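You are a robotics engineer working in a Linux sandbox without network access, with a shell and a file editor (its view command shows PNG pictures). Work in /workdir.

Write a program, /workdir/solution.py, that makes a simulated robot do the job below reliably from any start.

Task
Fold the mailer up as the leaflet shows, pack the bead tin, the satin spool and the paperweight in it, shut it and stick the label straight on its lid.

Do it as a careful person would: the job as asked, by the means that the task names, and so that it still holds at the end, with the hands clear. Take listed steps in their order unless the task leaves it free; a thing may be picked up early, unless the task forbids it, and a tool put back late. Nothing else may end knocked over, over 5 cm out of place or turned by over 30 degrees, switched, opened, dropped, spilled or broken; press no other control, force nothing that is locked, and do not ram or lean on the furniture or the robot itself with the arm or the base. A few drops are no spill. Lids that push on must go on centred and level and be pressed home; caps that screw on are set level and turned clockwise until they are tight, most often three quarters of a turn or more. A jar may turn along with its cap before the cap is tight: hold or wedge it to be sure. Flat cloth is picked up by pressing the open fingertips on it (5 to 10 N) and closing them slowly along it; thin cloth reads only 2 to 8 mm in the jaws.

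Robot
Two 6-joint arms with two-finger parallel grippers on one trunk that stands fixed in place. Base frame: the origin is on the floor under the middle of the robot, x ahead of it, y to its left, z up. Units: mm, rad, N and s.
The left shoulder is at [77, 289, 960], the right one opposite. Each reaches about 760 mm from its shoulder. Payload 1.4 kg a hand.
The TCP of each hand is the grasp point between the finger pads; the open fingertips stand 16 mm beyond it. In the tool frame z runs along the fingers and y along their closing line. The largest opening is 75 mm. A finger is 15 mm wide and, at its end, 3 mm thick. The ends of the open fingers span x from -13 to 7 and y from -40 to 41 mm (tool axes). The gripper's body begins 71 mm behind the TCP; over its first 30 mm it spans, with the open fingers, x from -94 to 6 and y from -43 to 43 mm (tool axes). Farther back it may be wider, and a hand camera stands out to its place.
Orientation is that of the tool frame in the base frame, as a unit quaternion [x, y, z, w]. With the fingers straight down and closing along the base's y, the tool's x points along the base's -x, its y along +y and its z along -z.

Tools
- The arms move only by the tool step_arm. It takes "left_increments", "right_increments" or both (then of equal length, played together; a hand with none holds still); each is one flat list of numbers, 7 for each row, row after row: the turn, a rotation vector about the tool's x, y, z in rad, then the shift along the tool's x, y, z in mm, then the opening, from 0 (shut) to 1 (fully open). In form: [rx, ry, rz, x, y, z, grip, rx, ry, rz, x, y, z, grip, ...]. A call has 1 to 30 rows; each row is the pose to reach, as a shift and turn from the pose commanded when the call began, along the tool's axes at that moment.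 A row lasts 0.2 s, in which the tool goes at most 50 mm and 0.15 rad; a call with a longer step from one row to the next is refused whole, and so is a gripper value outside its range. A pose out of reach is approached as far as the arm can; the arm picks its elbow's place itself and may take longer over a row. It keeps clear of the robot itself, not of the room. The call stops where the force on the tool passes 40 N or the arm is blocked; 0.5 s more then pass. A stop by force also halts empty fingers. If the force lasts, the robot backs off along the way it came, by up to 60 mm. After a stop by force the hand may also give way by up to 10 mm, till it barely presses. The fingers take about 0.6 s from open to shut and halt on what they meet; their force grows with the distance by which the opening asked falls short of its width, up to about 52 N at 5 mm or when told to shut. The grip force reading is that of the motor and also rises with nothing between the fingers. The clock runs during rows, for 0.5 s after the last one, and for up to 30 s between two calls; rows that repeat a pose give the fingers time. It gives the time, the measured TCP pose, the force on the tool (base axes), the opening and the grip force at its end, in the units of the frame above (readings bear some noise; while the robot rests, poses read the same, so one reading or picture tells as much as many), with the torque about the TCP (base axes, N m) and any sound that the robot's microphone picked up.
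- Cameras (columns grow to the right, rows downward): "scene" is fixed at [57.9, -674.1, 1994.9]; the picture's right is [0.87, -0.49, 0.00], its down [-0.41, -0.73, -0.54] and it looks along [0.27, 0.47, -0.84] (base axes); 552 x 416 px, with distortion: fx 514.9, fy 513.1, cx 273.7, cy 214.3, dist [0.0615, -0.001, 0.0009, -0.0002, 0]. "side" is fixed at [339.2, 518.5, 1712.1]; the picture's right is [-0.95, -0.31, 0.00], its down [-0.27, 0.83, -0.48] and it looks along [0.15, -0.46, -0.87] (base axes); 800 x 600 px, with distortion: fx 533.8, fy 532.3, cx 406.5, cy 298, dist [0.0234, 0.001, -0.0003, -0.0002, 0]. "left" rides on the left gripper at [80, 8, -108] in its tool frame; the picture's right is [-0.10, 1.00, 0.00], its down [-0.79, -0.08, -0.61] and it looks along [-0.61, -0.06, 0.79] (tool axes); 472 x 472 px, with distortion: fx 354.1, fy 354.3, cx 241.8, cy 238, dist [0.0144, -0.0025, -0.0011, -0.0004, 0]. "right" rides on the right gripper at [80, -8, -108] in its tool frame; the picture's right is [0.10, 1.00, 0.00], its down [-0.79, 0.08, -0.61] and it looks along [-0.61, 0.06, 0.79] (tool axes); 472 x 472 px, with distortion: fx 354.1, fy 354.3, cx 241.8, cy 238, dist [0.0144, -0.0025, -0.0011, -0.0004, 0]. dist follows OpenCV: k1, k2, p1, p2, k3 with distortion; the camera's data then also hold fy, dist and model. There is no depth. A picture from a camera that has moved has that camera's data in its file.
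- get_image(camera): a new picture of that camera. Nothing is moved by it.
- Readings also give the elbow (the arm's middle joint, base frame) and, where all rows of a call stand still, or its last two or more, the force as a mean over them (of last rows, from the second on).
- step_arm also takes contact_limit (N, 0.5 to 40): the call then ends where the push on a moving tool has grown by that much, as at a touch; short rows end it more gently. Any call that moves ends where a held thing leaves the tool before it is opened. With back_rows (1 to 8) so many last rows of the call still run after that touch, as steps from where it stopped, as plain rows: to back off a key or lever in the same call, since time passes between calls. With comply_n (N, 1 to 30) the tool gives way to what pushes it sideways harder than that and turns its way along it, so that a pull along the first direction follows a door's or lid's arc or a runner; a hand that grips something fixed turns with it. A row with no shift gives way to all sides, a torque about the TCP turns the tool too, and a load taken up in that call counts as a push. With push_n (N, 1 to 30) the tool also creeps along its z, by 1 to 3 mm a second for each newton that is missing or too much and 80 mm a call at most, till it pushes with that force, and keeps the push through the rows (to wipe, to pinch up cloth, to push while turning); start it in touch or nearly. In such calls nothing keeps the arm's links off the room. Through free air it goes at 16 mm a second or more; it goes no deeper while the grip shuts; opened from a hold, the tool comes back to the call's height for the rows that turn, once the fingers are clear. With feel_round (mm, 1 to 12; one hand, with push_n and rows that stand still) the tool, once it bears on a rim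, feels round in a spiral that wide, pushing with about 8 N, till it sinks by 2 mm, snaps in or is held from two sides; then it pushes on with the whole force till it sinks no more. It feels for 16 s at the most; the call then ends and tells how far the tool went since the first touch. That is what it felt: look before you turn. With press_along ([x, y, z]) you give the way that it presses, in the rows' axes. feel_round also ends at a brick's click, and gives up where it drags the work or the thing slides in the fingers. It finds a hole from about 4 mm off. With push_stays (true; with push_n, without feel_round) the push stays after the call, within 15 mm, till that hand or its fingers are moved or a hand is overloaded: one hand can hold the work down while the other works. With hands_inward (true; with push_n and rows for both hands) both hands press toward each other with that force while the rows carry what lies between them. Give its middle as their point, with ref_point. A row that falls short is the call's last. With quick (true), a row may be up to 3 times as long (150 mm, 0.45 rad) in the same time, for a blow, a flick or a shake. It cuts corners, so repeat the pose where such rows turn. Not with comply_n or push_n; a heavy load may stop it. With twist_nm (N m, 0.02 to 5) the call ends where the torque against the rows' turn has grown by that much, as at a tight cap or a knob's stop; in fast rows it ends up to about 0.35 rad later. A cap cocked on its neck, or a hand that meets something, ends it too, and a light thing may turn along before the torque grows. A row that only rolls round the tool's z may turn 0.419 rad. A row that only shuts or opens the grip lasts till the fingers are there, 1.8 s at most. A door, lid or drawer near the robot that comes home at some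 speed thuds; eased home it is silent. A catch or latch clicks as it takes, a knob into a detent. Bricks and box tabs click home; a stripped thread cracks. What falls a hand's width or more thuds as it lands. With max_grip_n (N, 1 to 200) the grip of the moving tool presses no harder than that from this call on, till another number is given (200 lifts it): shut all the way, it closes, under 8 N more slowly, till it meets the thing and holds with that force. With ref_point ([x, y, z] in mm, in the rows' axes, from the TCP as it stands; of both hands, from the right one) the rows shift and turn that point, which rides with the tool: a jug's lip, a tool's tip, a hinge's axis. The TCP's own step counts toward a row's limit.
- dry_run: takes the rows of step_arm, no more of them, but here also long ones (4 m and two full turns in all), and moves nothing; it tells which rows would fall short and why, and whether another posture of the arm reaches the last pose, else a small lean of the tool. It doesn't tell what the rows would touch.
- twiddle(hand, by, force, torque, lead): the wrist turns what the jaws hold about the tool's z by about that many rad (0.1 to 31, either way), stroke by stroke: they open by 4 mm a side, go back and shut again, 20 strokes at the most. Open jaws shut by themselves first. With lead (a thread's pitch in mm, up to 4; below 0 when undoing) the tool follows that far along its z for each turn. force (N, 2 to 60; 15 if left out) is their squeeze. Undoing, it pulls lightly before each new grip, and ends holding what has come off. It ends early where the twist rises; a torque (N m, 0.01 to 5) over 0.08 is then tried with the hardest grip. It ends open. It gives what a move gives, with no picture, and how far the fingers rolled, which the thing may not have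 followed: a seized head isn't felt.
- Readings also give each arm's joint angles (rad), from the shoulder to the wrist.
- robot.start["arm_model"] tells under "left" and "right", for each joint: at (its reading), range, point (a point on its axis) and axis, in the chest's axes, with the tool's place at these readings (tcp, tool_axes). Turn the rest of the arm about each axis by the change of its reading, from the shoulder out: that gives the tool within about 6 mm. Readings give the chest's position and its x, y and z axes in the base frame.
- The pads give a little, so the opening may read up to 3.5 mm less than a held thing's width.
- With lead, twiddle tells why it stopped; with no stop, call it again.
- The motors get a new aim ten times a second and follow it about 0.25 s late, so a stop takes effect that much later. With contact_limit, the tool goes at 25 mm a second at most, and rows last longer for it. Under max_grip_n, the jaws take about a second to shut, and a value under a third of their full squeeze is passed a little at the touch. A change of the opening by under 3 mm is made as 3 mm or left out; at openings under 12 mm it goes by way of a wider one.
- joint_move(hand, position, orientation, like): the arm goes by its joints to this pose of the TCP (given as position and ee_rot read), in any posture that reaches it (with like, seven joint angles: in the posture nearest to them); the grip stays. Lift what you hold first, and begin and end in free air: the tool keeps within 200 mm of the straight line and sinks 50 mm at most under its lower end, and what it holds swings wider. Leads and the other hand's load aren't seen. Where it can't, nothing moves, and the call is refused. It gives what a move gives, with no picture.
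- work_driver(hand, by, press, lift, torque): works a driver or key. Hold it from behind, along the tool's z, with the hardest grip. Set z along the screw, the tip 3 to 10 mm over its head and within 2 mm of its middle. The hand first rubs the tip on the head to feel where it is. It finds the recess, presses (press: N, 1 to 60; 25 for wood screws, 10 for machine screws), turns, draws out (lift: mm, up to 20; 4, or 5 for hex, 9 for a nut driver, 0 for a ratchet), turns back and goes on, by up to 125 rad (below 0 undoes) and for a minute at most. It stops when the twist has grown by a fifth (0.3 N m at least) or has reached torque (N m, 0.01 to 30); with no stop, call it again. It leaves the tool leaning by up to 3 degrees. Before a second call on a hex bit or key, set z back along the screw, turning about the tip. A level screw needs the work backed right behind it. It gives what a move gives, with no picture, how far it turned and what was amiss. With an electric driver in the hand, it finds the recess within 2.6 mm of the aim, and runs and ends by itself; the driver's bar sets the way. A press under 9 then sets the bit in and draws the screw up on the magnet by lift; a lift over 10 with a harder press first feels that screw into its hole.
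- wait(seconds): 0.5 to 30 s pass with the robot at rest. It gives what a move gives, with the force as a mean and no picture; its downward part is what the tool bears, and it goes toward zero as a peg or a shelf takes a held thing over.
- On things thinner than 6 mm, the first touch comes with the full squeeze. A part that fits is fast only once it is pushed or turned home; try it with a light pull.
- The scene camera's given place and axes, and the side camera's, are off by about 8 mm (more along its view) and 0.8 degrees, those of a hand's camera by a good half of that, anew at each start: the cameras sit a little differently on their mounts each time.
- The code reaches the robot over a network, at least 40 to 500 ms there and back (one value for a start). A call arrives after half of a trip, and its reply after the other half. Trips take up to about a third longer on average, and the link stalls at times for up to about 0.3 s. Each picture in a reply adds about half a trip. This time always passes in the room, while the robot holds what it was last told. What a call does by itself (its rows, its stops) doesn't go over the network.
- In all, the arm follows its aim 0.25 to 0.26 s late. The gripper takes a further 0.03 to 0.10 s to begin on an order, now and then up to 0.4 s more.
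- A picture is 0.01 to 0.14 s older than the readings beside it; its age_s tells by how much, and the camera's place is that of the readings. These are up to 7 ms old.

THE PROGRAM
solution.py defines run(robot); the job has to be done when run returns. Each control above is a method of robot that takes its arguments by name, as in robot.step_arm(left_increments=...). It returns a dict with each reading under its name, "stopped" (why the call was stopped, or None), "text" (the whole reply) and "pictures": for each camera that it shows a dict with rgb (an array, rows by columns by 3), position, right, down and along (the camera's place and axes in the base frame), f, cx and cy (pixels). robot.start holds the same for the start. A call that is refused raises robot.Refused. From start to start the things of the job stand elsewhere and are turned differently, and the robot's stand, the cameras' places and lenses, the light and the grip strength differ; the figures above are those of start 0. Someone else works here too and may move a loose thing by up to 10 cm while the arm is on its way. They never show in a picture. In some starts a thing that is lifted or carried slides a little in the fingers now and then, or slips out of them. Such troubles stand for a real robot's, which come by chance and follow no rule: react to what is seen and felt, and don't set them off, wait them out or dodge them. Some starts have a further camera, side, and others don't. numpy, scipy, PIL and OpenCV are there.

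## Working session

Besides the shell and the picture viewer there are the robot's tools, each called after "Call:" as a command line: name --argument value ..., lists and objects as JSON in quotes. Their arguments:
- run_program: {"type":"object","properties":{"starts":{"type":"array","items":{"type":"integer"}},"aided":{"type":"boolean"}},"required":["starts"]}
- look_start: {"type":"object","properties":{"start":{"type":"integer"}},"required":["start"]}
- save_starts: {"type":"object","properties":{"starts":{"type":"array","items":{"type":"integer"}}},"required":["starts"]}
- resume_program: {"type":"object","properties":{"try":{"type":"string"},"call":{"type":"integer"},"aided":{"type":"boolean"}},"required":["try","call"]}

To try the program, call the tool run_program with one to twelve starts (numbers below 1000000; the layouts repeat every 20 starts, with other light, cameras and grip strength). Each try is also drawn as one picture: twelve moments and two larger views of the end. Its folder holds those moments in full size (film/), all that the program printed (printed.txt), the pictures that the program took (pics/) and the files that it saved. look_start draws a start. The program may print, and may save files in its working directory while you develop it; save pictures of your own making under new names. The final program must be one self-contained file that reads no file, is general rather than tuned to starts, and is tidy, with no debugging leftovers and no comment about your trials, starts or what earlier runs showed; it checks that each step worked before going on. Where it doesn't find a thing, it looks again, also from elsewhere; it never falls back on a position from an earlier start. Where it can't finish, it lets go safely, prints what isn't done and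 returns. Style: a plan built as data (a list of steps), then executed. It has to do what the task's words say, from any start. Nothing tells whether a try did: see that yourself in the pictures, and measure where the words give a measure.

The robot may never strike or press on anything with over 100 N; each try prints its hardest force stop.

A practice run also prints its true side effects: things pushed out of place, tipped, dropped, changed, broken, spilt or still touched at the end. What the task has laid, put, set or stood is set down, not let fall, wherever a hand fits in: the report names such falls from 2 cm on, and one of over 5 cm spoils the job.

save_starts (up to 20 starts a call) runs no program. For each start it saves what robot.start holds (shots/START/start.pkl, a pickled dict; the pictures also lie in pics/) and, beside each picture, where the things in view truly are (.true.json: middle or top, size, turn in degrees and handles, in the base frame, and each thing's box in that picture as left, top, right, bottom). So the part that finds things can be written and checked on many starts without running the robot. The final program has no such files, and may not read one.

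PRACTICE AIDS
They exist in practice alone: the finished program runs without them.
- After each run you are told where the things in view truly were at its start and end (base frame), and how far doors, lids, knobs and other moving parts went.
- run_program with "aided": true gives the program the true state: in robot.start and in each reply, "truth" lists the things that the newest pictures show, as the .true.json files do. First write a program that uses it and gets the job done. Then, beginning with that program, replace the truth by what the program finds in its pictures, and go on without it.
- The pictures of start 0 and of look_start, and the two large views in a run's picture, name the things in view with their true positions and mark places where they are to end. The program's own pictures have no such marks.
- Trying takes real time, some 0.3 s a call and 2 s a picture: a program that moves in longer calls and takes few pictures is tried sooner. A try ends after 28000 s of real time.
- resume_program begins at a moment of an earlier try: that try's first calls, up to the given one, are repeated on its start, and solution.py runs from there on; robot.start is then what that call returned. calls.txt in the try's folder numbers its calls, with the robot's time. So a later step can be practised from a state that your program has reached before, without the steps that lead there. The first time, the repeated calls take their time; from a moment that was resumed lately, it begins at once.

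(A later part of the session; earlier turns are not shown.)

```bash
cd /workdir && cat src/30_blank.py src/32_model.py
```

```text
# ---------------------------------------------------------------- the mailer
# Its frame: the origin is under the middle of the floor, x points to the lid, y to the left.

CARD = 2.2
HALF_X, HALF_Y, WALL, LID = 54.0, 88.3, 63.0, 104.5
EAR_Y, WING_Y, ROLL = 84.7, 76.5, 6.7
# Cut edges of the left half of the flat blank, with the card on their right.
CUTS = [[(-106.6, 0), (-108, 5.4), (-112, 9.4), (-117.4, 10.8), (-117.4, 86)],
        [(-115, 89), (-114, 108.6), (-99.1, 135.1), (-61, 135.1)], [(-55.8, 137), (-55.8, 151)],
        [(-51.6, 160), (-48.6, 219.4), (-41, 219.4)], [(-15, 219.4), (15, 219.4)], [(41, 219.4), (48.6, 219.4), (51.6, 160)],
        [(55.8, 151), (55.8, 137)], [(61, 135.1), (99.1, 135.1), (114, 108.6), (115, 92)],
        [(122.2, 92), (129.4, 103), (138.7, 113), (162.8, 131), (196.1, 131), (214.9, 78.2)],
        [(226, 72.8), (265, 72.5), (278.5, 58), (278.5, 0)]]
SLOTS = [[(x, 79.9), (x + 21.1, 79.9), (x + 21.1, 83.5), (x, 83.5), (x, 79.9)] for x in (17.7, -38.8)]


def edge_points(lines, spacing=3.0):
    """Points on the top face along these cuts and their mirror images, with the cuts' directions and outward normals."""
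    points, along = [], []
    for line in lines:
        for a, b in zip(np.array(line), np.array(line)[1:]):
            n = max(1, int(np.linalg.norm(b - a) / spacing))
            points += [(*(a + (b - a) * (i + 1) / (n + 1)), CARD) for i in range(n)]
            along += [(*unit(b - a), 0)] * n
    return [np.vstack([v, v * vec(1, -1, 1)]) for v in (np.array(points), np.array(along), np.cross(Z, along))]


FLAT_EDGES = edge_points(CUTS + SLOTS)


def flat_edges(camera, blank, reach):
    """The flat blank's edges that a picture shows: points in the blank's frame, pixels and normals."""
    points, along, outward = FLAT_EDGES
    found, pixels, normals = camera.card_edges(blank(points), along @ blank.R.T, outward @ blank.R.T, reach)
    return points[found], pixels[found], normals[found]


def place_camera(camera, blank, seeds, reaches, spread=(0.04, 8.0)):
    """Move a camera till the flat blank's outline fits its picture: (share of the edges that fit, camera, edges)."""
    def moved(v):
        return camera.at(camera.pose * Pose(v[3:] * spread[1], exp_rot(v[:3] * spread[0])))

    fits = []
    for v in seeds:
        for reach in reaches:
            points, pixels, normals = flat_edges(moved(v), blank, reach)
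            fit = least_squares(lambda v: np.r_[((moved(v).project(blank(points)) - pixels) * normals).sum(axis=1),
                                                v * min(1, reach / 12)], v, loss="cauchy", f_scale=reach / 5, max_nfev=6)
            v = fit.x
        good = np.abs(fit.fun[:-6]) < 1.2
        in_view = np.sum(moved(v).sample(1 - camera.hidden, blank(FLAT_EDGES[0])[None]) > 0)
        fits.append((good.sum() / max(in_view, 120), moved(v), (points[good], pixels[good], normals[good])))
        if fits[-1][0] > 0.85:
            break
    return max(fits, key=lambda fit: fit[0])


def spot_blank(cameras):
    """The flat blank's rough pose, by sliding its shape over the fixed cameras' views of the table."""
    size, low = 4.0, vec(-150, -650)
    grid = np.stack(np.meshgrid(low[0] + size * np.arange(300), low[1] + size * np.arange(370), [TABLE], indexing="ij"), -1)[:, :, 0]
    evidence = np.zeros(grid.shape[:2], np.float32)
    for camera in cameras:
        pink, seen = camera.sample(camera.pink, grid), camera.sample(1 - camera.hidden, grid) > 0
        table = np.median(pink[100:200, 60:300][seen[100:200, 60:300]])
        evidence += np.where(seen, np.clip((pink - table - 0.28) / 0.12, -1, 1), 0)
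    half = np.vstack(CUTS)
    outline = np.vstack([half, half[::-1] * (1, -1)])
    best = (-np.inf,)
    for yaw in range(-60, 61, 2):
        shape = np.zeros((151, 151), np.uint8)
        cv2.fillPoly(shape, [np.int32((outline @ turn(Z, yaw)[:2, :2].T / size + 75)[:, ::-1].round())], 1)
        template = 2.0 * shape - cv2.dilate(shape, np.ones((11, 11)))
        score = cv2.matchTemplate(evidence, template.astype(np.float32), cv2.TM_CCORR) / shape.sum()
        i, j = np.unravel_index(score.argmax(), score.shape)
        best = max(best, (score[i, j], *grid[i + 75, j + 75, :2], yaw))
    return best[0], flat(*best[1:])


# ---------------------------------------------------------------- calibration

FINGER_ENDS = np.array([(6, -39, -1.0), (6, 39, -1.0)])      # the open fingers' corners that a hand's camera sees


def finger_ends(cameras, mount):
    """The pixels of the open fingers' ends, from what stays dark in all of a hand's pictures."""
    grey = np.percentile([c.rgb.max(axis=2) / np.median(c.rgb[:150].max(axis=2)) for c in cameras], 65, axis=0)
    ends = []
    for u0, v0 in cameras[0].at(mount).project(FINGER_ENDS).round().astype(int):
        window = grey[v0 - 45:v0 + 50, u0 - 40:u0 + 40]
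        dark, light = np.percentile(window, 4), np.median(window[:6])
        _, labels, stats, _ = cv2.connectedComponentsWithStats((window < (dark + light) / 2).astype(np.uint8))
        finger = max(set(labels[-1]) - {0}, key=lambda i: stats[i, 4])
        top = stats[finger, 1]
        u = int(round(np.nonzero(labels[top:top + 4] == finger)[1].mean()))
        end = window[top - 4:top + 5, u - 8:u + 9]
        cover = np.clip((np.median(end[:2]) - end) / (np.median(end[:2]) - end[-1].min()), 0, 1)
        cover[cover < 0.15] = 0
        ends.append((u0 - 40 + u + (cover[:8] * np.arange(-8, 9)).sum() / cover[:8].sum(),
                     v0 - 45 + top + 4.5 - cover[:, 7:10].mean(axis=1).sum()))
    return np.array(ends)


def fit_arm(arm, views, blank, ends=None):
    """Set the arm's errors so that its views of the blank, and of its own fingers, fit. Gives the misfit in pixels."""
    q, drift = np.array([v[0] for v in views]), np.array([v[1] for v in views])

    def misfit(u):
        errors = ARM_PRIOR[0] + u * ARM_PRIOR[1]
        mount, out = arm.true_mount(errors), [u]
        for p, R, (_, _, camera, (points, pixels, normals)) in zip(*arm.true_chain(q, drift, errors)[:2], views):
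            out.append(((camera.at(Pose(p, R) * mount).project(blank(points[::3])) - pixels[::3]) * normals[::3]).sum(axis=1) / 3)
        if ends is not None:
            out.append((views[0][2].at(mount).project(FINGER_ENDS) - ends).ravel() / 0.15)
        return np.concatenate(out)

    fit = least_squares(misfit, (arm.errors - ARM_PRIOR[0]) / ARM_PRIOR[1], max_nfev=10)
    arm.errors = ARM_PRIOR[0] + fit.x * ARM_PRIOR[1]
    return 3 * np.sqrt(np.mean(fit.fun[len(arm.errors):] ** 2))


def panel_table():
    """Each panel, parents first: (parent, the middle of its crease, the bearing it lies out along, its outline)."""
    def both(*half):
        return [*half, *[(x, -y) for x, y in half[::-1]]]

    panels = {"floor": (None, (0, 0), 0, both((-HALF_X, HALF_Y), (HALF_X, HALF_Y))),
              "front wall": ("floor", (-HALF_X, 0), 180, both((-117.4, 86), (-HALF_X, 86))),
              "back wall": ("floor", (HALF_X, 0), 0, both((HALF_X, 86), (117, 86))),
              "lid": ("back wall", (117, 0), 0, both((117, 77.5), (221.5, 77.5))),
              "tuck": ("lid", (221.5, 0), 0, both((221.5, 72.7), (265, 72.5), (278.5, 58)))}
    ear = [(56.5, EAR_Y), (115, EAR_Y), (114, 108.6), (99.1, 135.1), (57, 135.1)]
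    wing = [(118, WING_Y), (122.2, 92), (129.4, 103), (138.7, 113), (162.8, 131), (196.1, 131), (215.5, WING_Y)]
    for side, s in (("left", 1), ("right", -1)):
        for name, parent, (x, y), outline in (
                ("front ear", "front wall", (-85.5, EAR_Y), [(-x, y) for x, y in ear]),
                ("back ear", "back wall", (85.5, EAR_Y), ear),
                ("outer wall", "floor", (0, HALF_Y), [(-55.8, HALF_Y), (-55.8, 151.3), (55.8, 151.3), (55.8, HALF_Y)]),
                ("wall top", side + " outer wall", (0, 151.3), [(-53, 151.3), (-52, 158), (52, 158), (53, 151.3)]),
                ("inner wall", side + " wall top", (0, 158), [(-51.6, 158), (-48.6, 219.4), (48.6, 219.4), (51.6, 158)]),
                ("lid wing", "lid", (170, WING_Y), wing)):
            panels[f"{side} {name}"] = (parent, (x, s * y), s * 90, [(x, s * y) for x, y in outline])
    return panels


PANELS = panel_table()
COVER = [(117, 76), (265, 73), (278.5, 58), (278.5, -58), (265, -73), (117, -76)]     # the lid with its flap unfolded


def crease_frame(name):
    """A crease's frame in the flat blank: x runs out along the panel, y along the crease."""
    _, (x, y), bearing, _ = PANELS[name]
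    return flat(x, y, bearing, CARD / 2)


def strength(name):
    """The moment at which a crease yields, in N mm."""
    outline = crease_frame(name).inv()(np.c_[PANELS[name][3], np.zeros(len(PANELS[name][3]))])
    return 1.3 * np.ptp(outline[outline[:, 0] < 3, 1])


def rest_after(peak):
    """Card springs back: where a crease rests after it has been folded this far."""
    return 0.575 * (peak - 10)


def peak_for(rest):
    return 10 + rest / 0.575


def panel_poses(box, angles):
    """For each panel, the pose that takes the flat blank's points to where that panel has them."""
    poses = {"floor": box}
    for name, (parent, *_) in list(PANELS.items())[1:]:
        crease = crease_frame(name)
        poses[name] = poses[parent] * hinge(crease.p, -crease.R[:, 1], angles[name])
    return poses


# ---------------------------------------------------------------- keeping clear

class Slab:
    """A convex outline with a thickness, as something to keep clear of."""

    def __init__(self, pose, outline, low, high):
        corners = np.array(outline, float)
        normals = unit((np.roll(corners, -1, axis=0) - corners) @ np.array([[0, -1.0], [1, 0]]))
        self.normals = normals * np.sign(((corners - corners.mean(axis=0)) * normals).sum(axis=1))[:, None]
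        self.pose, self.offsets, self.low, self.high = pose, (corners * self.normals).sum(axis=1), low, high

    def distance(self, points):
        p = (points - self.pose.p) @ self.pose.R
        across, up = (p[..., :2] @ self.normals.T - self.offsets).max(axis=-1), np.maximum(self.low - p[..., 2], p[..., 2] - self.high)
        return np.hypot(np.maximum(across, 0), np.maximum(up, 0)) + np.minimum(np.maximum(across, up), 0)


def block(pose, half_x, half_y, height):
    return Slab(pose, [(half_x, half_y), (half_x, -half_y), (-half_x, -half_y), (-half_x, half_y)], -50, height)


PLINTH = block(flat(-22, 0, 0), 200, 430, 128)      # the robot's own stand
TRUNK = block(flat(-60, 0, 0), 200, 400, 330)


HANDS = np.array([hand(yaw, lean, towards * 360 / count) for yaw in np.arange(-135, 136, 22.5)
                  for lean, count in ((0, 1), (17, 8), (34, 12), (50, 16), (66, 16)) for towards in range(count)])


def hand_balls(side):
    """Balls that fill a shut hand, from its fingertips: x, y, z, radius, and the share of the opening they move by."""
    balls = [(x, s * r, z, r, s / 2) for z, r, n in ((-13, 3.3, 3), (-23, 4.7, 3), (-35, 6.5, 3), (-49, 9, 3), (-63, 12, 3))
             for x in np.linspace(0.75 * z - 6 + r, 6 - r, n) for s in (-1, 1)]
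    balls += [(x, s * 32, -85, 11, s / 8) for x in (-83, -55, -28, -1) for s in (-1, 0, 1)]
    balls += [(-44, 0, z, 30, 0) for z in (-120, -150)] + [(88, side * 8, -131, 21, 0), (55, side * 5, -118, 14, 0), (20, 0, -110, 16, 0)]
    return np.array(balls)


FINGER_BALLS = 30                                   # how many of them belong to the fingers


def arm_balls(arm, rows, sent=False):
    """Centres (row, ball, 3) and radii of the balls that fill a hand and its arm: as they are, or as commanded."""
    q = np.array([row[0] for row in rows])
    tip, R, joints, axes = arm.true_chain(q)
    if sent:
        tip, R, joints, axes = arm.chain(q + arm.give(q, np.array([row[2] for row in rows])))
        tip = tip + R @ TIP
    balls, openings = hand_balls(arm.side), OPENING * np.array([row[1] for row in rows])
    local = balls[:, :3] + openings[:, None, None] * balls[:, 4:] * Y
    wrist = tip - R @ vec(44, 0, 182)
    links = [tip - R @ vec(0, 0, 5 if arm.load else 100), wrist, joints[:, 4], joints[:, 4] + 0.8 * (joints[:, 4] - wrist), (wrist + joints[:, 3]) / 2]
    links += [joints[:, a] + t * (joints[:, a - 1] - joints[:, a]) for a in (3, 2) for t in (0, 0.2, 0.4, 0.6, 0.8)]
    centres = np.concatenate([tip[:, None] + local @ R.swapaxes(1, 2), np.stack(links, axis=1)], axis=1)
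    return centres, np.r_[balls[:, 3], arm.load, 32, 32, 42, 34, np.full(10, 40.0)]


def gap(mine, theirs):
    """For each row of one set of balls, the least gap to any row of another."""
    (centres, radii), (others, sizes) = mine, theirs
    points = centres.reshape(-1, 3)
    gaps = [cKDTree(others[:, sizes == size].reshape(-1, 3)).query(points)[0] - size for size in np.unique(sizes)]
    return (np.min(gaps, axis=0).reshape(centres.shape[:2]) - radii).min(axis=1)


def finger_edges(opening, side):
    """Points along the edges of one finger, from the middle between the fingertips, and the edges' directions."""
    s = np.r_[np.arange(0, 30, 0.75), np.arange(30, 68, 2)]
    edges = np.array([np.c_[x, side * (opening / 2 + y), -s] for x in (6 + 0 * s, -6 - 0.75 * s) for y in (0 * s, 2.7 + 0.28 * s)])
    return np.stack([edges, unit(np.gradient(edges, axis=1))]).reshape(2, -1, 3)
```

```bash
cd /workdir && cat src/40_job.py src/50_moves.py
```

```text
# ---------------------------------------------------------------- the job

class Job(Machine):
    """What is known of the things, and the steps that are done to them."""

    def __init__(self, robot):
        super().__init__(robot)
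        self.box = None             # the mailer's pose
        self.angles = dict.fromkeys(PANELS, 0.0)
        self.things = {}            # what else stands on the table
        self.down = 0               # how hard a hand pins the mailer
        self.fixed = {}             # the fixed cameras' true places

    def rest_pose(self, arm):
        return Pose((300, arm.side * 430, 960), hand(arm.side * 10))

    def park(self, *arms):
        self.play({arm: arm.sweep(self.rest_pose(arm), OPENING) for arm in arms})

    def find_blank(self):
        names = [name for name in self.robot.start["pictures"] if name not in ("left", "right")]
        self.park(*self.arms)
        cameras = [self.picture(name) for name in names]
        score, self.box = spot_blank(cameras)
        for name, camera in zip(names, cameras):
            self.fixed[name] = place_camera(camera, self.box, [np.zeros(6)], (14, 8, 5, 3), (0.015, 8))[1].pose

    def view_poses(self, arm, count):
        """Poses from which a hand sees the blank well, as unlike each other as its reach allows."""
        rng = np.random.default_rng(0)
        poses = []
        for _ in range(600):
            R = hand(rng.uniform(-110, 110)) @ turn(Y, rng.uniform(-5, 35)) @ turn(X, rng.uniform(-25, 25))
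            target = self.box((rng.uniform(-20, 90), rng.uniform(-60, 60), 0))
            pose = Pose(target - R @ (unit(vec(-0.4, 0, 0.92)) * rng.uniform(230, 300) + vec(80, 0, -124)), R)
            if pose.p[2] > 835 and pose.p[0] > 270 and self.box.inv()(pose.p)[0] < 150:
                poses.append(pose)
        q, room = arm.posture(poses)
        q = q[room > 0.12]
        scaled = q * vec(2, 2, 1.5, 2, 2, 1)
        chosen = [int(np.argmin(np.abs(q[:, 5]) + np.abs(q[:, 4] - 1.57)))]
        while len(chosen) < min(count, len(q)):
            chosen.append(int(np.linalg.norm(scaled[:, None] - scaled[chosen], axis=2).min(axis=1).argmax()))
        return q[sorted(chosen, key=lambda i: q[i, 5])]

    def calibrate(self, arm):
        views = []
        for q in self.view_poses(arm, 9):
            self.play({arm: arm.sweep_joints(q, opening=OPENING)})
            self.settle()
            camera = self.picture(arm.name).at(arm.pose * arm.true_mount())
            seeds = [vec(a, b, 0, 0, 0, 0) for a in (0, -2, 2) for b in (0, -2, 2)]
            count, placed, edges = place_camera(camera, self.box, seeds, (30 if len(views) < 3 else 14, 14, 8, 5, 4))
            if count > 0.62:
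                views.append((arm.q, arm.drift, placed, edges))
                misfit = fit_arm(arm, views, self.box)
        ends = finger_ends([v[2] for v in views], arm.true_mount())
        misfit = fit_arm(arm, views, self.box, ends)
        LOG(arm.name, len(views), round(misfit, 2), (arm.errors - ARM_PRIOR[0]) / ARM_PRIOR[1])
        self.park(arm)

    # ------------------------------------------------------------ moving about

    def other(self, arm):
        return self.right if arm is self.left else self.left

    def room(self, arm, rows, angles=None, touching=(), other_rows=None, finger=0, slack=6):
        """For each thing, the room round an arm in each of these rows. The fingers, or one, may meet the touching panels."""
        centres, radii = balls = arm_balls(arm, rows)
        free = hand_balls(arm.side)[:FINGER_BALLS, 4] * finger >= 0
        room = {name: (thing.distance(centres) - radii)[:, FINGER_BALLS * (name in touching):].min(axis=1) for name, thing in self.things.items()}
        room["table"] = (centres[..., 2] - radii - TABLE)[:, FINGER_BALLS:].min(axis=1)
        for name, pose in panel_poses(self.box, {**self.angles, **(angles or {})}).items():
            gaps = Slab(pose, PANELS[name][3], 0, CARD).distance(centres) - radii
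            gaps[:, :FINGER_BALLS] += slack + 1000 * free * (name in touching)
            room[name] = gaps.min(axis=1)
        sent = arm_balls(arm, rows, sent=True)
        room["stand"] = (PLINTH.distance(sent[0]) - radii).min(axis=1)
        room["trunk"] = (TRUNK.distance(sent[0]) - radii)[:, :-10].min(axis=1)
        if other_rows != []:
            other = self.other(arm)
            other_rows = other_rows or [(other.aim, other.grip, other.wrench)]
            theirs, theirs_sent = arm_balls(other, other_rows), arm_balls(other, other_rows, sent=True)
            room["other arm"] = np.min([gap(balls, theirs), gap(sent, theirs) + 4, gap(balls, theirs_sent) + 4, gap(sent, theirs_sent) + 4], axis=0)
        return room

    def clearance(self, arm, rows, **options):
        """The least room round an arm along these rows, and what it is to."""
        return min((gaps.min(), name) for name, gaps in self.room(arm, rows, **options).items())

    def travel(self, arm, pose, opening=None):
        """Take a hand through free air to a pose, by the first way that leaves room."""
        def aside(p, back, up, *level):
            return p.shifted(vec(*level or (0, 0), up) - back * p.R[:, 2])

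        here, rng, ways = arm.goal, np.random.default_rng(0), [[]]
        for shift in ((0, 60), (70, 0), (50, 80), (0, 150)):
            ways += [[aside(here, *shift)], [aside(pose, *shift)], [aside(here, *shift), aside(pose, *shift)]]
        for i in range(90):
            out, back = (aside(p, *rng.uniform((0, 0, -70, -90), (70, 110, 40, 90))) for p in (here, pose))
            ways.append([[out], [back], [out, back], [out, self.rest_pose(arm), back]][i % 4])
        best = (-np.inf, None, None)
        for way in ways:
            q, joints = arm.posture(way + [pose])
            if joints[-1] < 0.03:
                raise Failed(f"the {arm.name} hand cannot reach {pose.p.round()}")
            if joints[:-1].min(initial=1) > 0.05:
                rows = arm.sweep_joints(*q, opening=opening)
                room = self.room(arm, rows)
                lack = {name: (gaps - np.minimum(16, self.ramp(arm, rows, gaps))).min() for name, gaps in room.items()}
                best = max(best, (min(lack.values()), min(lack, key=lack.get), rows), key=lambda b: b[0])
                if best[0] > -2:
                    break
        if best[0] < -2: LOG('   travel', arm.name, round(best[0]), best[1])
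        self.play({arm: best[2]})

    def ramp(self, arm, rows, gaps):
        """The room that a way should leave in each row: what it has at its ends, and more with the distance from them."""
        tips = arm.chain(np.array([row[0] for row in rows]))[0]
        return np.minimum(*[gaps[end] + 0.1 * np.linalg.norm(tips - tips[end], axis=1) for end in (0, -1)])

    def crease(self, name, along=0.0):
        """A crease's frame as it stands now, moved along the crease."""
        return panel_poses(self.box, self.angles)[PANELS[name][0]] * crease_frame(name) * Pose((0, along, 0))

    def key_rows(self, arm, keys):
        """Rows for a list of Keys, and the least room that the joints have in them."""
        q, room = arm.posture([key.pose for key in keys])
        return [(a, key.opening / OPENING, key.press.wrench(key.pose)) for a, key in zip(q, keys)], room

    def rate(self, arm, keys, touching):
        """How much room a stroke leaves, and to what."""
        rows, joints = self.key_rows(arm, keys)
        if joints.min() < 0.04:
            return -100.0, "reach"
        return min([(joints.min() * 150, "joints")] + [self.clearance(arm, [row], angles=key.angles, touching=touching, other_rows=[])
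                                                       for row, key in zip(rows, keys)])

    def pins(self, spots, down, work):
        """Keys in which fingertips bear on one of these spots, each with how near the work comes to shifting it."""
        leans = [(0, 0)] + [(lean, towards) for lean in (18, 36) for towards in range(0, 360, 45)]
        hands = [(hand(yaw, *lean), 0) for yaw in range(-120, 121, 30) for lean in leans]
        hands += [(hand(yaw) @ turn(Y, lean), opening) for yaw in range(-135, 136, 15) for lean in (-30, -15, 0, 15, 30, 42) for opening in PINS]
        keys = [Key(Pose((x, y, CARD + 6 * abs(R[2, 0]) + 2.7 * abs(R[2, 1])), R), opening) for x, y in spots for R, opening in hands]
        tips = np.array([key.pose(np.outer((-0.5, 0.5), Y) * key.opening) for key in keys])
        on_card = np.min([Slab(Pose(), PANELS[name][3], -99, 99).distance(tips) for name in self.lying(work)], axis=0).max(axis=1) < -7
        places, forces = np.array([key.pose(key.press.at) for key in work]), np.array([key.press.force for key in work])
        strain = np.abs(np.cross(places - self.box(tips.mean(axis=1))[:, None], forces)[..., 2]).max(axis=1)
        strain /= down * np.array([20 + key.opening / 2 for key in keys])
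        for wall in (name for name in PANELS if PANELS[name][0] == "floor"):
            edge = self.crease(wall)
            lifting = (np.cross(places - edge.p, forces) @ edge.R[:, 1]).max()
            strain = np.maximum(strain, lifting / (160 + 0.7 * down * np.maximum(0, -edge.inv()(self.box(tips))[..., 0]).mean(axis=1)))
        return [(Key(self.box * keys[i].pose, keys[i].opening), strain[i]) for i in np.nonzero(on_card & (strain < 1.15))[0]]

    def pinches(self, arm, name):
        """Keys in which a hand takes the standing front wall, or the lid by way of a flat wing, by its faces, as for pins."""
        if name == "lid":
            keys = [self.astride(name, (x, arm.side * 68), turn(Y, 90) @ hand(yaw) @ turn(Y, lean * arm.side * np.sign(yaw)), {}, 30)
                    for x in (190, 198) for yaw in (-90, 90) for lean in (38, 48, 58, 68)]
        else:
            keys = [self.astride(name, (-106, arm.side * y), turn(Y, -90) @ hand(yaw) @ turn(Y, lean), {name: max(86, self.angles[name])}, 22)
                    for y in (0, 18, 35, 50) for yaw in (-90, 90) for lean in (-30, -15, 0, 15, 30, 45)]
        for key in keys:
            key.pinch = True
        return [(key, 0.0) for key in keys]

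    def lying(self, work):
        """The panels that stay flat on the table during a stroke."""
        poses = panel_poses(self.box, {**self.angles, **next(key for key in work if key.peak).angles})
        return [name for name, pose in poses.items() if pose(np.c_[PANELS[name][3], np.zeros(len(PANELS[name][3]))])[:, 2].max() < TABLE + 4]

    def best_pin(self, arm, spots, down, work):
        """How well, and in what Key, a hand can best hold the mailer while the other works: at a spot, or by a named panel."""
        named = isinstance(spots, str)
        options = self.pinches(arm, spots) if named else self.pins(spots, down, work)
        if not options:
            return -np.inf, None
        rows, joints = self.key_rows(arm, [key.backed(up) for up in (0, 45) for key, _ in options])
        fit = np.nonzero(joints.reshape(2, -1).min(axis=0) > 0.1)[0]
        if not len(fit):
            return -np.inf, None
        keys, strain = zip(*[options[i] for i in fit])
        hardest = max(work, key=lambda key: np.linalg.norm(key.press.force[:2]))
        rows = [(*rows[i][:2], self.bracing(key.pose, down, hardest).wrench(key.pose)) for i, key in zip(fit, keys)]
        work_rows, touching = self.key_rows(self.other(arm), work)[0], self.lying(work) + [spots, arm.name + " lid wing"][:named * (1 + (spots == "lid"))]
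        rooms = [self.room(arm, rows, key.angles, touching, [] if i else work_rows, slack=0) for i, key in enumerate(work[::4] + [key for key in work if key.peak])]
        room = np.min([gaps for room in rooms for gaps in room.values()], axis=0)
        score = np.minimum(room, 16) + 0.05 * room - 6 * np.array(strain)
        score -= [10 * (1 + key.pose.R[2, 2]) + 0.08 * max(0, arm.side * (self.box.p[1] - key.pose.p[1])) for key in keys]
        best = score.argmax()
        P = self.box.inv() * keys[best].pose; LOG('   pin', arm.name, P.p, keys[best].opening, P.R[:, 0], P.R[:, 2], 'twist', round(strain[best], 2), min((round(g[best]), n) for r in rooms for n, g in r.items()))
        return score[best], keys[best]

    def bracing(self, pose, down, key):
        """What a pinning hand presses with, so as to take most of what the other hand pushes with."""
        push = key.press.force * vec(1, 1, 0)
        share = np.clip(1 - 0.35 * down / (np.linalg.norm(push) + 1e-6), 0.4, 1)
        return Press(-down * Z - share * push, torque=-share * np.cross(key.pose(key.press.at) - pose.p, push) * Z)
```

```bash
cd /workdir && sed -n 1,215p src/60_fold.py
```

```text
    # ------------------------------------------------------------ ways to fold

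    def follow(self, arm, keys, step=4.0):
        """Play a stroke; the other hand, if it pins the mailer, braces against it."""
        rows = {arm: arm.line(*[stop for key in keys for stop in (key.opening, key.press, key.pose)], step=step)}
        if self.down:
            holder = self.other(arm)
            rows[holder], pose = [], holder.goal
            for q, _, wrench in rows[arm]:
                brace = self.bracing(pose, self.down, Key(Pose(arm.true_chain(q)[0]), 0, Press(wrench[:3])))
                rows[holder].append((holder.aim, holder.grip, brace.wrench(pose)))
        try:
            return self.play(rows)
        except Slipped:
            return self.follow(arm, keys[-1:] * 3)

    def pin(self, arm, key, down):
        """Hold the mailer down with the fingertips."""
        self.travel(arm, key.backed(45).pose, key.opening)
        self.move(arm, key.backed(8).pose, step=10)
        if key.pinch:
            self.move(arm, key.pose, key.pose, 0.0, *[key.pose] * 4, step=4)
        self.move(arm, key.pose, Press(-down * Z), key.pose, key.pose, step=3)
        self.down = down

    def unpin(self, arm, key):
        if key.pinch:
            self.move(arm, Press(), arm.goal, arm.goal, key.opening, *[arm.goal] * 3)
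        self.move(arm, Press(), arm.goal, arm.goal.shifted(6 * Z), arm.goal.shifted(-45 * arm.goal.R[:, 2]), step=8)
        self.down = 0

    def catch_key(self, name, along, length, R, angle, out=0.0, up=0.0, squeeze=0.0, down=0.0, lift=0.0):
        """The outer fingertip of the open hand against a panel's far edge. R is given in the crease's frame."""
        crease, opening = self.crease(name, along), 24.0
        corner = vec(-6 * np.sign(R[2, 0]) * min(1, 7 * abs(R[2, 0])), opening / 2 * np.sign(R[0, 1]), 0)
        radial = vec(cosd(angle), 0, sind(angle))
        edge = length * radial + vec(out, 0, up - CARD / 2 + 2.7 * abs(R[2, 1]))
        force = lift * np.cross(radial, Y) - squeeze * radial - down * Z
        return Key(crease * Pose(edge - R @ corner, R), opening, Press(crease.R @ force, corner), {name: angle})

    def touch_keys(self, name, spot, Rs, opening, finger, angles, moment=0.0, about=None):
        """For each of these turns of the hand, the Key with a fingertip (0: both) at a spot of a panel, where it touches
        the face or its rim, and presses so as to turn the crease named by about. A moment below 0 is one on the inner face."""
        poses = panel_poses(self.box, {**self.angles, **angles})
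        panel, crease = poses[name], poses[PANELS[about or name][0]] * crease_frame(about or name)
        way = np.copysign(1, moment)
        panel = panel * Pose((0, 0, CARD * (way < 0)), np.diag([1, 1, way]))
        points, directions = np.hstack([finger_edges(opening, side) for side in ((finger,) if finger else (-1, 1))])
        face = COVER if name == "lid" and self.angles["tuck"] < 20 else PANELS[name][3]
        tip, outline, each = vec(0, opening / 2 * finger, 0), Slab(Pose(), face, -99, 99), np.arange(len(Rs))
        local = vec(*spot, 0) + (points - tip) @ Rs.swapaxes(1, 2) @ panel.R
        beyond = local[..., :2] @ outline.normals.T - outline.offsets
        heights = np.where(beyond.max(axis=2) <= 0, local[..., 2], -1000)
        first, near = heights.argmax(axis=1), heights > heights.max(axis=1, keepdims=True) - 0.3
        places, at = panel((*spot, 0)) - np.outer(heights[each, first], panel.R[:, 2]) - Rs @ tip, near @ points / near.sum(axis=1)[:, None]
        places[:, 2] = np.maximum(places[:, 2], TABLE - (Rs[:, 2] @ points.T).min(axis=1))
        rims = np.cross(Z, outline.normals[beyond[each, first].argmax(axis=1)] @ np.eye(2, 3)) @ panel.R.T
        across = unit(np.cross(rims, (Rs @ directions[first, :, None])[..., 0]))
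        normals = np.where(points[first, 2:] < 0, across * np.sign(across @ panel.R[:, 2:]), panel.R[:, 2])
        levers = way * np.cross(places + (Rs @ at[..., None])[..., 0] - crease.p, crease.R[:, 1])
        slants = np.degrees(np.arccos(np.clip((normals * unit(levers)).sum(axis=1), -1, 1)))
        ways = unit(normals + 0.22 * unit(levers))
        forces = ways * abs(moment) / np.maximum((ways * levers).sum(axis=1), 0.4 * np.linalg.norm(levers, axis=1))[:, None]
        return [Key(Pose(p, R), opening, Press(f, a), angles, slant) for p, R, f, a, slant in zip(places, Rs, forces, at, slants)]

    def best_turns(self, arm, stages, touching, finger, other_rows, depth):
        """From Keys for each stage of a stroke, choose one a stage: with room, square to the panel, and turning little."""
        totals, paths, last = None, None, None
        for keys in stages:
            keys = [key for key in keys if key.slant < 58 and key.press.at[2] > -depth and key.pose((0, 0, -85))[2] > TABLE + 25]
            rows, joints = self.key_rows(arm, keys) if keys else ([], np.zeros(0))
            fit = np.nonzero(joints > 0.08)[0]
            if not len(fit):
                return np.inf, None
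            keys, rows = [keys[i] for i in fit], [rows[i] for i in fit]
            room = np.min([120 * joints[fit], *self.room(arm, rows, keys[0].angles, touching, other_rows, finger).values()], axis=0)
            costs = np.maximum(0, 22 - room) ** 2 / 12 + [max(0, key.slant - 15) ** 2 / 90 + (key.press.at[2] / 12) ** 2 for key in keys]
            q = np.array([row[0] for row in rows])
            if paths is None:
                totals, paths = costs, [[key] for key in keys]
            else:
                change = (((q[:, None] - last)[..., 3:] / 0.3) ** 2).sum(axis=2)
                both = totals + change + 0.1 * change ** 2
                totals, paths = costs + both.min(axis=1), [paths[i] + [key] for i, key in zip(both.argmin(axis=1), keys)]
            last = q
        return totals.min() / len(stages), paths[totals.argmin()]

    def push_keys(self, arm, name, spot, about, peak, grip, bends, touching, other_rows):
        """A stroke that folds a crease up to the peak and lets it spring back: (cost, keys). Panels between bend under load."""
        start = self.angles[about]
        moment = strength(about) * (1 if peak > start else -0.4)

        def keys_at(Rs, a, load):
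            angles = {about: a, **bends(a, load)}
            return self.touch_keys(name, spot, Rs, *grip, angles, float(load) * moment, about)

        radius = crease_frame(about).inv()((*spot, 0))[0]
        angles = self.to_and_fro(start, peak, max(7, np.degrees(10 / radius)))
        marks = np.linspace(min(angles)[0], max(angles)[0], 3 + int(abs(peak - start) / 28))
        loads = np.interp(marks, *np.transpose(sorted(angles[:np.argmax([load for _, load in angles]) + 1])))
        cost, path = self.best_turns(arm, [keys_at(self.box.R @ HANDS, *state) for state in zip(marks, loads)], touching, grip[1], other_rows, 15 if "ear" in name else 32)
        if path is None:
            return cost, None
        turns = Slerp(marks, Rotation.from_matrix([key.pose.R for key in path]))
        keys = [keys_at(turns([a]).as_matrix(), a, load)[0] for a, load in angles]
        keys[[a for a, _ in angles].index(peak)].peak = True
        return cost + max(0, 8 - self.rate(arm, keys, touching)[0]) ** 2 / 12, keys

    def push(self, places, about, peak, pin_spots, grips=((0, 0),), bends=lambda a, load: {}, also=(), dwell=0, down=14.0):
        """Fold a crease by pushing at one of these (arm, panel, spot), while the other hand pins the mailer."""
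        tried = [(*self.push_keys(arm, name, spot, about, peak, grip, bends, [name, *also], []), arm, name, spot, grip)
                 for arm, name, spot in places for grip in grips]
        best = (np.inf,)
        for cost, keys, arm, name, spot, grip in sorted(tried, key=lambda t: t[0])[:6]:
            if cost + 2 < best[0]:
                holder = self.other(arm)
                score, pin = self.best_pin(holder, pin_spots, down, keys)
                if pin and score < 8:
                    cost, keys = self.push_keys(arm, name, spot, about, peak, grip, bends, [name, *also], self.key_rows(holder, [pin])[0])
                    score, pin = self.best_pin(holder, pin_spots, down, keys) if keys else (-np.inf, None)
                best = min(best, (cost + max(0, 16 - score) ** 2 / 20, arm, keys, pin, name, grip, score), key=lambda b: b[0])
        LOG('  push', about, round(peak), [round(t[0], 1) for t in tried], best[0], best[4:], best[0] < 99 and (best[1].name, self.rate(best[1], best[2], [best[4], *also]), 'slant', [round(k.slant) for k in best[2][2::3]]))
        if best[0] > 60:
            raise Failed(f"there is no room to fold the {about}")
        self.perform(*best[1:4], down, dwell)

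    def stroke(self, options, touching, spots, down=14.0, at_peak=None):
        """Of these (arm, keys), play the one that leaves most room, while the other hand pins the mailer at one of the spots."""
        rated = sorted(((*self.rate(arm, keys, touching), i) for i, (arm, keys) in enumerate(options)), key=lambda r: -min(r[0], 16) + 0.01 * r[2])
        best = (-np.inf,)
        for room, what, i in rated[:5]:
            if min(room, 16) > best[0] + 2 and room > -20:
                arm, keys = options[i]
                score, pin = self.best_pin(self.other(arm), spots, down, keys)
                best = max(best, (min(room, score, 16), i, pin, room, what), key=lambda b: b[0])
        LOG('  stroke', touching, best[:2], best[3:], [(round(r[0]), r[1], r[2]) for r in rated[:6]])
        if best[0] < -8:
            raise Failed(f"there is no room to fold the {touching[0]}")
        self.perform(*options[best[1]], best[2], down, at_peak=at_peak)

    def enter(self, arm, keys):
        """Begin a stroke. If it begins by catching an edge, do that till the edge stays on the fingertip. Tells which Key is next."""
        held = [i + 1 for i, key in enumerate(keys) if key.holds]
        for _ in range(5):
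            self.travel(arm, keys[0].pose, keys[0].opening)
            if not held:
                return 1
            self.follow(arm, keys[1:held[0]]); show(self,'caught',arm)
            if np.linalg.norm(arm.pose.p - arm.goal.p) < 14:
                return held[0]
            self.move(arm, arm.goal.shifted(20 * Z), Press(), arm.goal.shifted(25 * Z), step=8)
        raise Failed("the card's edge keeps slipping off the finger")

    def track(self, arm, keys):
        """Play a stroke a little at a time, waiting for the card, and aim off by what the fingertips miss. Tells how far off."""
        off, part = np.zeros(3), []
        for i, key in enumerate(keys):
            part.append(key)
            if len(part) < 2 and not (key.firm or key.peak):
                continue
            for _ in range(4):
                self.follow(arm, [step.aimed(off) for step in part]); (i // 2 % PARTS == 0 or key.peak or _) and show(self,str([round(v) for k,v in (key.angles or {}).items()][:2]),arm)
                miss, way = key.pose.p - arm.pose.p, unit(key.press.force)
                there = miss @ way < (2.5 if key.firm or key.peak else 6)
                if not (there and key.peak):
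                    off = off + 0.7 * miss
                    across = off - off @ way * way
                    off = np.clip(off @ way, -15, 40) * way + across / max(1, np.linalg.norm(across) / 14)
                if there:
                    break
                part = [key, key]
            if miss @ way > 12 and not key.peak:
                raise Failed("the card does not give way")
            part = []
        return off

    def perform(self, arm, keys, pin, down, dwell=0, at_peak=None):
        """Pin the mailer, play a stroke with a pause at its peak, and take both hands away."""
        holder, top = self.other(arm), [key.peak for key in keys].index(True) + 1
        self.pin(holder, pin, down); show(self,'pin',holder)
        off = self.track(arm, keys[self.enter(arm, keys):top])
        if dwell:
            self.read(self.robot.wait(seconds=dwell))
        rest = [key.aimed(off * 0.5 ** (i + 1)) for i, key in enumerate(keys[top:])]
        if at_peak:
            at_peak(arm)
        self.follow(arm, rest, step=7); show(self,'off')
        self.angles.update({name: max(self.angles[name], rest_after(a)) for name, a in keys[top - 1].angles.items()})
        self.travel(arm, self.rest_pose(arm))
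        self.unpin(holder, pin)
        self.travel(holder, self.rest_pose(holder))

    def to_and_fro(self, start, peak, short=8.0):
        """Angles up from a little short of where a crease rests and back to short of where it will, with the share of its full load."""
        if peak < start:
            out = [(a, np.clip((a - start) / (peak - start), 0, 1)) for a in np.linspace(start + short, peak, 6)]
            return out + out[-2:0:-1]
        rest = max(start, rest_after(peak))
        up = np.linspace(start - short if start else 0, peak, 2 + int((peak - start) / 11))
        back = np.linspace(peak, rest - short, 3 + int((peak - rest) / 14))[1:]
        return [(a, np.clip((a - start) / (peak_for(start) - start), 0, 1)) for a in up] + [(a, max(0, (a - rest) / (peak - rest))) for a in back]

    def lift_keys(self, name, along, length, R, peak):
        """Catch a flat panel's far edge with a fingertip, lift it till it takes a set, and let it down again."""
        key, lift = partial(self.catch_key, name, along, length, R), strength(name) / length
        keys = [key(0, 5, 30), key(0, 5, 5), key(0, 5), key(0, 5, 0, 0, 4), key(0, 0, 0, 11, 4), key(0, 0, 0, 11, 4)]
        for a in np.arange(0, peak + 1, 7):
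            keys.append(key(a, 0, 0, np.interp(a, (0, 7, 30, 60), (9, 8, 5.5, 2.5)), 0, lift * min(1, a / 14)))
            keys[-1].holds, keys[-1].peak = a == 21, a == peak
        rest = rest_after(peak)
        return keys + [key(a, 0, 0, 2) for a in np.linspace(peak, rest, 4)[1:]] + [key(rest), key(rest, 7)]

    def around(self, keys, away):
        """A stroke with its way in from above and its way out."""
```

```bash
cd /workdir && sed -n 216,420p src/60_fold.py
```

```text
        return [keys[0].shifted(away + 30 * Z), keys[0].shifted(away), *keys, keys[-1].shifted(away), keys[-1].shifted(away + 30 * Z)]

    def astride(self, name, spot, R, angles, opening=0.0, force=(0, 0, 0)):
        """The Key with the pads either side of a panel's spot. R is given in the flat blank's frame."""
        panel = panel_poses(self.box, {**self.angles, **angles})[name]
        return Key(panel * Pose(vec(*spot, CARD / 2) - R @ PAD, R), opening, Press(panel.R @ force, PAD), angles)

    def handle_keys(self, wall, ear, tilt, spins, peak):
        """Lift an ear, pinch it, raise the wall by it, and leave the ear flat again."""
        (x, y), crease = np.sign(PANELS[ear][1]), self.crease(ear)
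        spot, start, keys = (x * 95, y * 112), self.angles[ear], []

        def leaning(lean, spin=0):
            return turn(Y, lean) @ hand(-90 * y) @ turn(Y, x * spin)

        def pinch(a, e, spin, load=0.0, opening=0.0):
            force = turn(X, -y * e) @ Z * load * strength(wall) / 41
            return self.astride(ear, spot, crease_frame(ear).R @ leaning(90, spin), {wall: a, ear: e}, opening, force)

        if start < 10:
            start, keys = 8, self.lift_keys(ear, 11 * x * y, 50.4, leaning(10), 28)
            keys[10].peak = False
        for t in np.linspace(0, 1, 6):
            a, R = start - 8 + t * (tilt + 8 - start), leaning(10 + t * (80 - tilt))
            keys += self.touch_keys(ear, crease_frame(ear)((47 - 12 * t, (11 - 18 * t) * x * y, 0))[:2], (crease.R @ R)[None], 24, np.sign(R[0, 1]), {ear: a}, min(1, 2 * t) * strength(ear))
            if len(keys) == 1:
                keys = self.around(keys, 4 * crease.R[:, 0])[:3]
        low = self.angles[wall]
        near = pinch(low, tilt, spins[0], opening=14)
        keys += [near.shifted(near.pose.R[:, 1] * 5 * np.sign(near.pose.R[2, 1]))] + [pinch(low, tilt, spins[0])] * 4
        flat = 0
        for a, load in self.to_and_fro(low, peak, -4)[1:]:
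            flat = max(flat, (a - low) / (peak - low))
            keys.append(pinch(a, tilt - (tilt + 12) * flat ** 1.5, spins[0] + (spins[1] - spins[0]) * flat, load))
            keys[-1].peak = a == peak
        free = pinch(a, 0, spins[1], opening=20)
        return keys + [pinch(a, 0, spins[1]), free, free, free.shifted(-45 * free.pose.R[:, 2])]

    def start_wall(self, wall):
        """Raise a flat wall part way by one of its ears."""
        ears = [f"{side} {wall.split()[0]} ear" for side in ("left", "right")]
        x = np.sign(PANELS[wall][1][0])
        options = [(arm, self.handle_keys(wall, ear, tilt, spins, 100)) for tilt in (48, 58) for spins in product((20, 0), (45, 60, 75, 30)) for arm, ear in zip(self.arms, ears)]
        self.stroke(options, ears + [wall], [(x * u, v) for u in (35, 22, 10, -10) for v in (-70, -45, -20, 0, 20, 45, 70)], 16)

    def flap_spots(self):
        return [(x, s * y) for x in (-15, 15) for y in (40, 130, 160, 185) for s in (-1, 1)]

    def raise_front(self, peak, dwell=0):
        places = [(arm, "front wall", (-101, y)) for arm in self.arms for y in (-28, 28)]
        self.push(places, "front wall", peak, self.flap_spots(), ((24, 1), (24, -1)), dwell=dwell, down=20)

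    def lift_back(self, peak):
        """Push at the tuck flap, as long as the lid hangs over the back wall."""
        places = [(arm, "lid", (x, arm.side * 55)) for arm in self.arms for x in (238, 250)]
        self.push(places, "back wall", peak, self.flap_spots(), bends=lambda a, load: {"lid": self.angles["lid"] + 8 * load}, also=["tuck"])

    def raise_back(self, peak, dwell=0):
        """Push at the lid's root. The lid comes to lie on the front wall, which bends it back."""
        def bends(a, load):
            root, front = HALF_X + WALL * cosd(a), self.angles["front wall"]
            over = np.degrees(np.arctan2(WALL * (sind(front) - sind(a)) + 3, -HALF_X - WALL * cosd(front) - root)) % 360
            return {"lid": min(self.angles["lid"], over - a) if a > 120 else self.angles["lid"]}

        places = [(arm, "lid", (x, arm.side * y)) for arm in self.arms for x, y in ((130, 62), (142, 62), (130, 40))]
        self.push(places, "back wall", peak, self.flap_spots(), bends=bends, also=["left lid wing", "right lid wing"], dwell=dwell, down=18)

    def fold_ear(self, ear, peak, dwell=0):
        """Push at the ear's foot, where that does not tip its wall."""
        x, y = np.sign(PANELS[ear][1])
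        self.push([(arm, ear, (x * 63, y * 127)) for arm in self.arms], ear, peak, self.flap_spots(), dwell=dwell, down=12)

    def flap_angles(self, side, outer, rolled):
        return {side + " outer wall": outer, side + " wall top": rolled / 2, side + " inner wall": rolled / 2}

    def start_side(self, side):
        """Catch a side flap's far edge and crease its inner wall."""
        s, inner = 1 if side == "left" else -1, side + " inner wall"
        strokes = [self.lift_keys(inner, along, 61.4, turn(Y, 10) @ hand(-90 * s), 77) for along in (0, -12, 12)]
        self.stroke([(getattr(self, side), keys + [keys[-1].backed(45)]) for keys in strokes], [inner], self.flap_spots(), 16)

    def roll_keys(self, side, x, pitch):
        """Push a side flap up and over with the inner finger, and bring it down towards the outer one. A flap that has been
        rolled before and has sprung up again is stood upright by the outer finger."""
        s, inner, outer = 1 if side == "left" else -1, side + " inner wall", side + " outer wall"
        low, bent, crease = self.angles[outer], self.angles[inner] + self.angles[side + " wall top"], self.crease(outer)
        states = [(low, bent - 10, 0), (low, bent, 0), (low, bent + 10, 0.5)] + [(a, bent + 22, 1) for a in np.linspace(low + 2, 91, 3 + int((91 - low) / 9))]
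        again = bent > 75
        keys = []
        for a, b, load in states * (not again) + [(91, b, 1) for b in np.arange(172, bent + (-6 if again else 26), -8)[::-1]]:
            lean = np.interp(a + b, (45, 120, 195, 245), (34, 20, 18, 0))
            R = crease.R @ turn(Y, lean) @ hand(-90 * s) @ turn(Y, np.interp(a, (5, 70), (0, -pitch)))
            finger = -np.sign((crease.R.T @ R)[0, 1])
            spot = np.interp(a, (5, 70), (x / 2, x)), s * np.interp(a + b, (40, 70, 140, 185, 215, 270), (207, 198, 198, 207, 207, 192))
            key, = self.touch_keys(inner, spot, R[None], 0, finger, self.flap_angles(side, a, b), load * strength(outer), outer if a < 91 else inner)
            tip, reach = key.pose.p, (0.5 - crease.inv()(key.pose.p)[0]) / cosd(lean)
            key.opening = np.interp(a + b, (70, 140), (14, 60)) if a < 91 else min(72, reach + np.interp(b, (80, 100), (15, 0)))
            key.press.at[1] += key.opening / 2 * finger
            key.pose.p = tip - R @ vec(0, key.opening / 2 * finger, 0)
            if a == 91:
                key.press.force = key.press.force * Z - 2.3 * crease.R[:, 0]
            keys.append(key)
        if again:
            keys = [Key(hinge(crease.p, crease.R[:, 1], 91 - a) * keys[0].pose, keys[0].opening, angles=self.flap_angles(side, a, bent))
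                    for a in np.arange(low - 6, 88, 8)] + keys
        keys[-1].peak = True
        free = Key(keys[-1].pose.shifted(3 * crease.R[:, 0]), 26, angles=keys[-1].angles)
        return [keys[0].backed(35), keys[0].backed(15)] + keys + [free, free.shifted(45 * Z - 25 * free.pose.R[:, 2])]

    def nibble(self, arm):
        """Pinch a rolled side till its tabs are over their slots, wipe down it, and ease off so that they can sink in."""
        for opening, force, count in ((0.0, 0, 12), (0.0, 8, 4), (8.5, 8, 10), (8.5, 0, 3), (11.0, 0, 7), (14.0, 0, 6)):
            try:
                self.move(arm, opening, Press(-force * Z), *[arm.goal if force else Pose(arm.pose.p, arm.goal.R)] * count)
            except Slipped:
                pass
            show(self, 'nib %d %d ff%.1f' % (opening, force, self.reply[arm.name + '_finger_force']), arm)

    def roll_side(self, side):
        self.stroke([(getattr(self, side), self.roll_keys(side, x, pitch)) for x in (-18, -26, -10) for pitch in (20, 26, 32)],
                    [f"{side} {name}" for name in ("inner wall", "wall top", "outer wall", "front ear", "back ear")], "front wall", 8, self.nibble)

    def slide(self, target):
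        """Slide the mailer over the table, with two fingertips on each of its side flaps."""
        start, keys = self.box, {}
        for arm in self.arms:
            grips = [Pose((0, arm.side * y, CARD + 6 * abs(R[2, 0])), R) for y in (115, 135, 180, 200) for yaw in range(-120, 121, 15)
                     for R in (hand(yaw) @ turn(Y, lean) for lean in (0, 15, -15, 30))]
            scores = []
            for self.box in (target, start):
                rows, joints = self.key_rows(arm, [Key(self.box * grip, PINS[1]).backed(up) for up in (0, 45) for grip in grips])
                scores += [joints * 100, *self.room(arm, rows, touching=[n for n in PANELS if "wall" in n and arm.name in n], other_rows=[]).values()]
            scores = np.minimum(np.reshape(scores, (-1, len(grips))).min(axis=0), 20) - [10 * grip.R[2, 2] + 0.02 * abs(grip.p[1]) for grip in grips]
            keys[arm] = grips[scores.argmax()]
            LOG('  slide', arm.name, scores.max(), keys[arm].p, keys[arm].R[:, 1], keys[arm].R[:, 2])
        for arm, grip in keys.items():
            self.pin(arm, Key(start * grip, PINS[1]), 6)
        count = 2 + int(max(np.linalg.norm((target * grip).p - (start * grip).p) for grip in keys.values()) / 4)
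        rows = {}
        for arm, grip in keys.items():
            way = [start.towards(target, t) * grip for t in np.linspace(0, 1, count)]
            rows[arm] = arm.line(Press(2.5 * unit(way[-1].p - way[0].p) - 6 * Z), *way, way[-1])
        self.play(rows)
        for _ in range(3):
            lags = {arm: ((target * grip).p - arm.pose.p) * vec(1, 1, 0) for arm, grip in keys.items()}
            LOG('   lag', *lags.values())
            if np.linalg.norm(list(lags.values()), axis=1).max() > 3:
                self.play({arm: arm.line(*[arm.goal.shifted(lag)] * 2, step=4) for arm, lag in lags.items()})
        self.play({arm: arm.line(Press(-6 * Z), *[Pose((*arm.pose.p[:2], arm.goal.p[2]), arm.goal.R)] * 2, step=5) for arm in self.arms})
        self.box = target
        for arm in self.arms:
            self.unpin(arm, Key(arm.goal, PINS[1]))
            self.travel(arm, self.rest_pose(arm))

    def best_key(self, options, touching):
        """Of these (arm, key, cost), the one with most room at the key and on the way to it."""
        best = (-np.inf,)
        for arm in self.arms:
            mine = [(key, cost) for a, key, cost in options if a is arm]
            if mine:
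                rows, joints = self.key_rows(arm, [key.backed(up) for up in (0, 45) for key, _ in mine])
                room = np.min([100 * joints, *self.room(arm, rows, touching=touching).values()], axis=0).reshape(2, -1).min(axis=0)
                scores = np.minimum(room, 18) - [cost for _, cost in mine]
                best = max(best, (scores.max(), arm, mine[scores.argmax()][0]), key=lambda b: b[0])
        LOG('  best_key', round(best[0], 1), best[1].name, (self.box.inv() * best[2].pose).p, (self.box.inv() * best[2].pose).R.T.ravel())
        if best[0] < -8:
            raise Failed(f"there is no room at the {touching[0]}")
        return best[1:]

    def reach(self, arm, key):
        """Bring the fingertips to a key along the fingers, having made up for what they miss by just before it."""
        self.travel(arm, key.backed(45).pose, key.opening)
        self.move(arm, key.backed(10).pose, key.backed(10).pose, step=10)
        key = key.aimed(key.backed(10).pose.p - arm.pose.p)
        self.move(arm, key.pose, key.pose, step=4)
        return key

    def seat(self, side, force=18):
        """Press on a rolled side, so that its tabs go all the way into their slots."""
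        s = 1 if side == "left" else -1
        keys = [(arm, Key(self.box * Pose((x, s * 82, WALL + CARD + 1), hand(yaw) @ turn(X, lean)), 0), abs(lean) / 5 + abs(x) / 10)
                for arm in self.arms for x in (0, -15, -28) for yaw in (-90, -70, 70, 90) for lean in (-12, 0, 12)]
        arm, key = self.best_key(keys, [f"{side} {name}" for name in ("wall top", "inner wall", "outer wall", "front ear", "back ear")])
        key = self.reach(arm, key); show(self, 'seat', arm)
        for f in (6, 12, force, force):
            self.move(arm, Press(-f * Z), *[key.pose] * 5); show(self, 'seat%d' % f, arm)
        self.unpin(arm, key); show(self, 'off')
        self.travel(arm, self.rest_pose(arm))

    def drag(self, target):
        """Take the mailer by its front wall and slide it."""
        start, options = self.box, []
        for arm in self.arms:
            for key, _ in self.pinches(arm, "front wall"):
                joints = arm.posture([target * start.inv() * key.pose])[1][0]
                options.append((arm, key, 10 * (1 + key.pose.R[2, 2]) + 200 * max(0, 0.1 - joints)))
        arm, key = self.best_key(options, ["front wall"])
        key = self.reach(arm, key)
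        self.move(arm, 0.0, *[key.pose] * 5); show(self, 'pinched', arm)
        end = target * start.inv() * key.pose
        self.move(arm, end, end, end, step=6, swing=2); show(self, 'dragged', arm)
        self.box = target
        self.move(arm, key.opening, *[end] * 3, end.shifted(-45 * end.R[:, 2]), step=10)
        self.travel(arm, self.rest_pose(arm))
```

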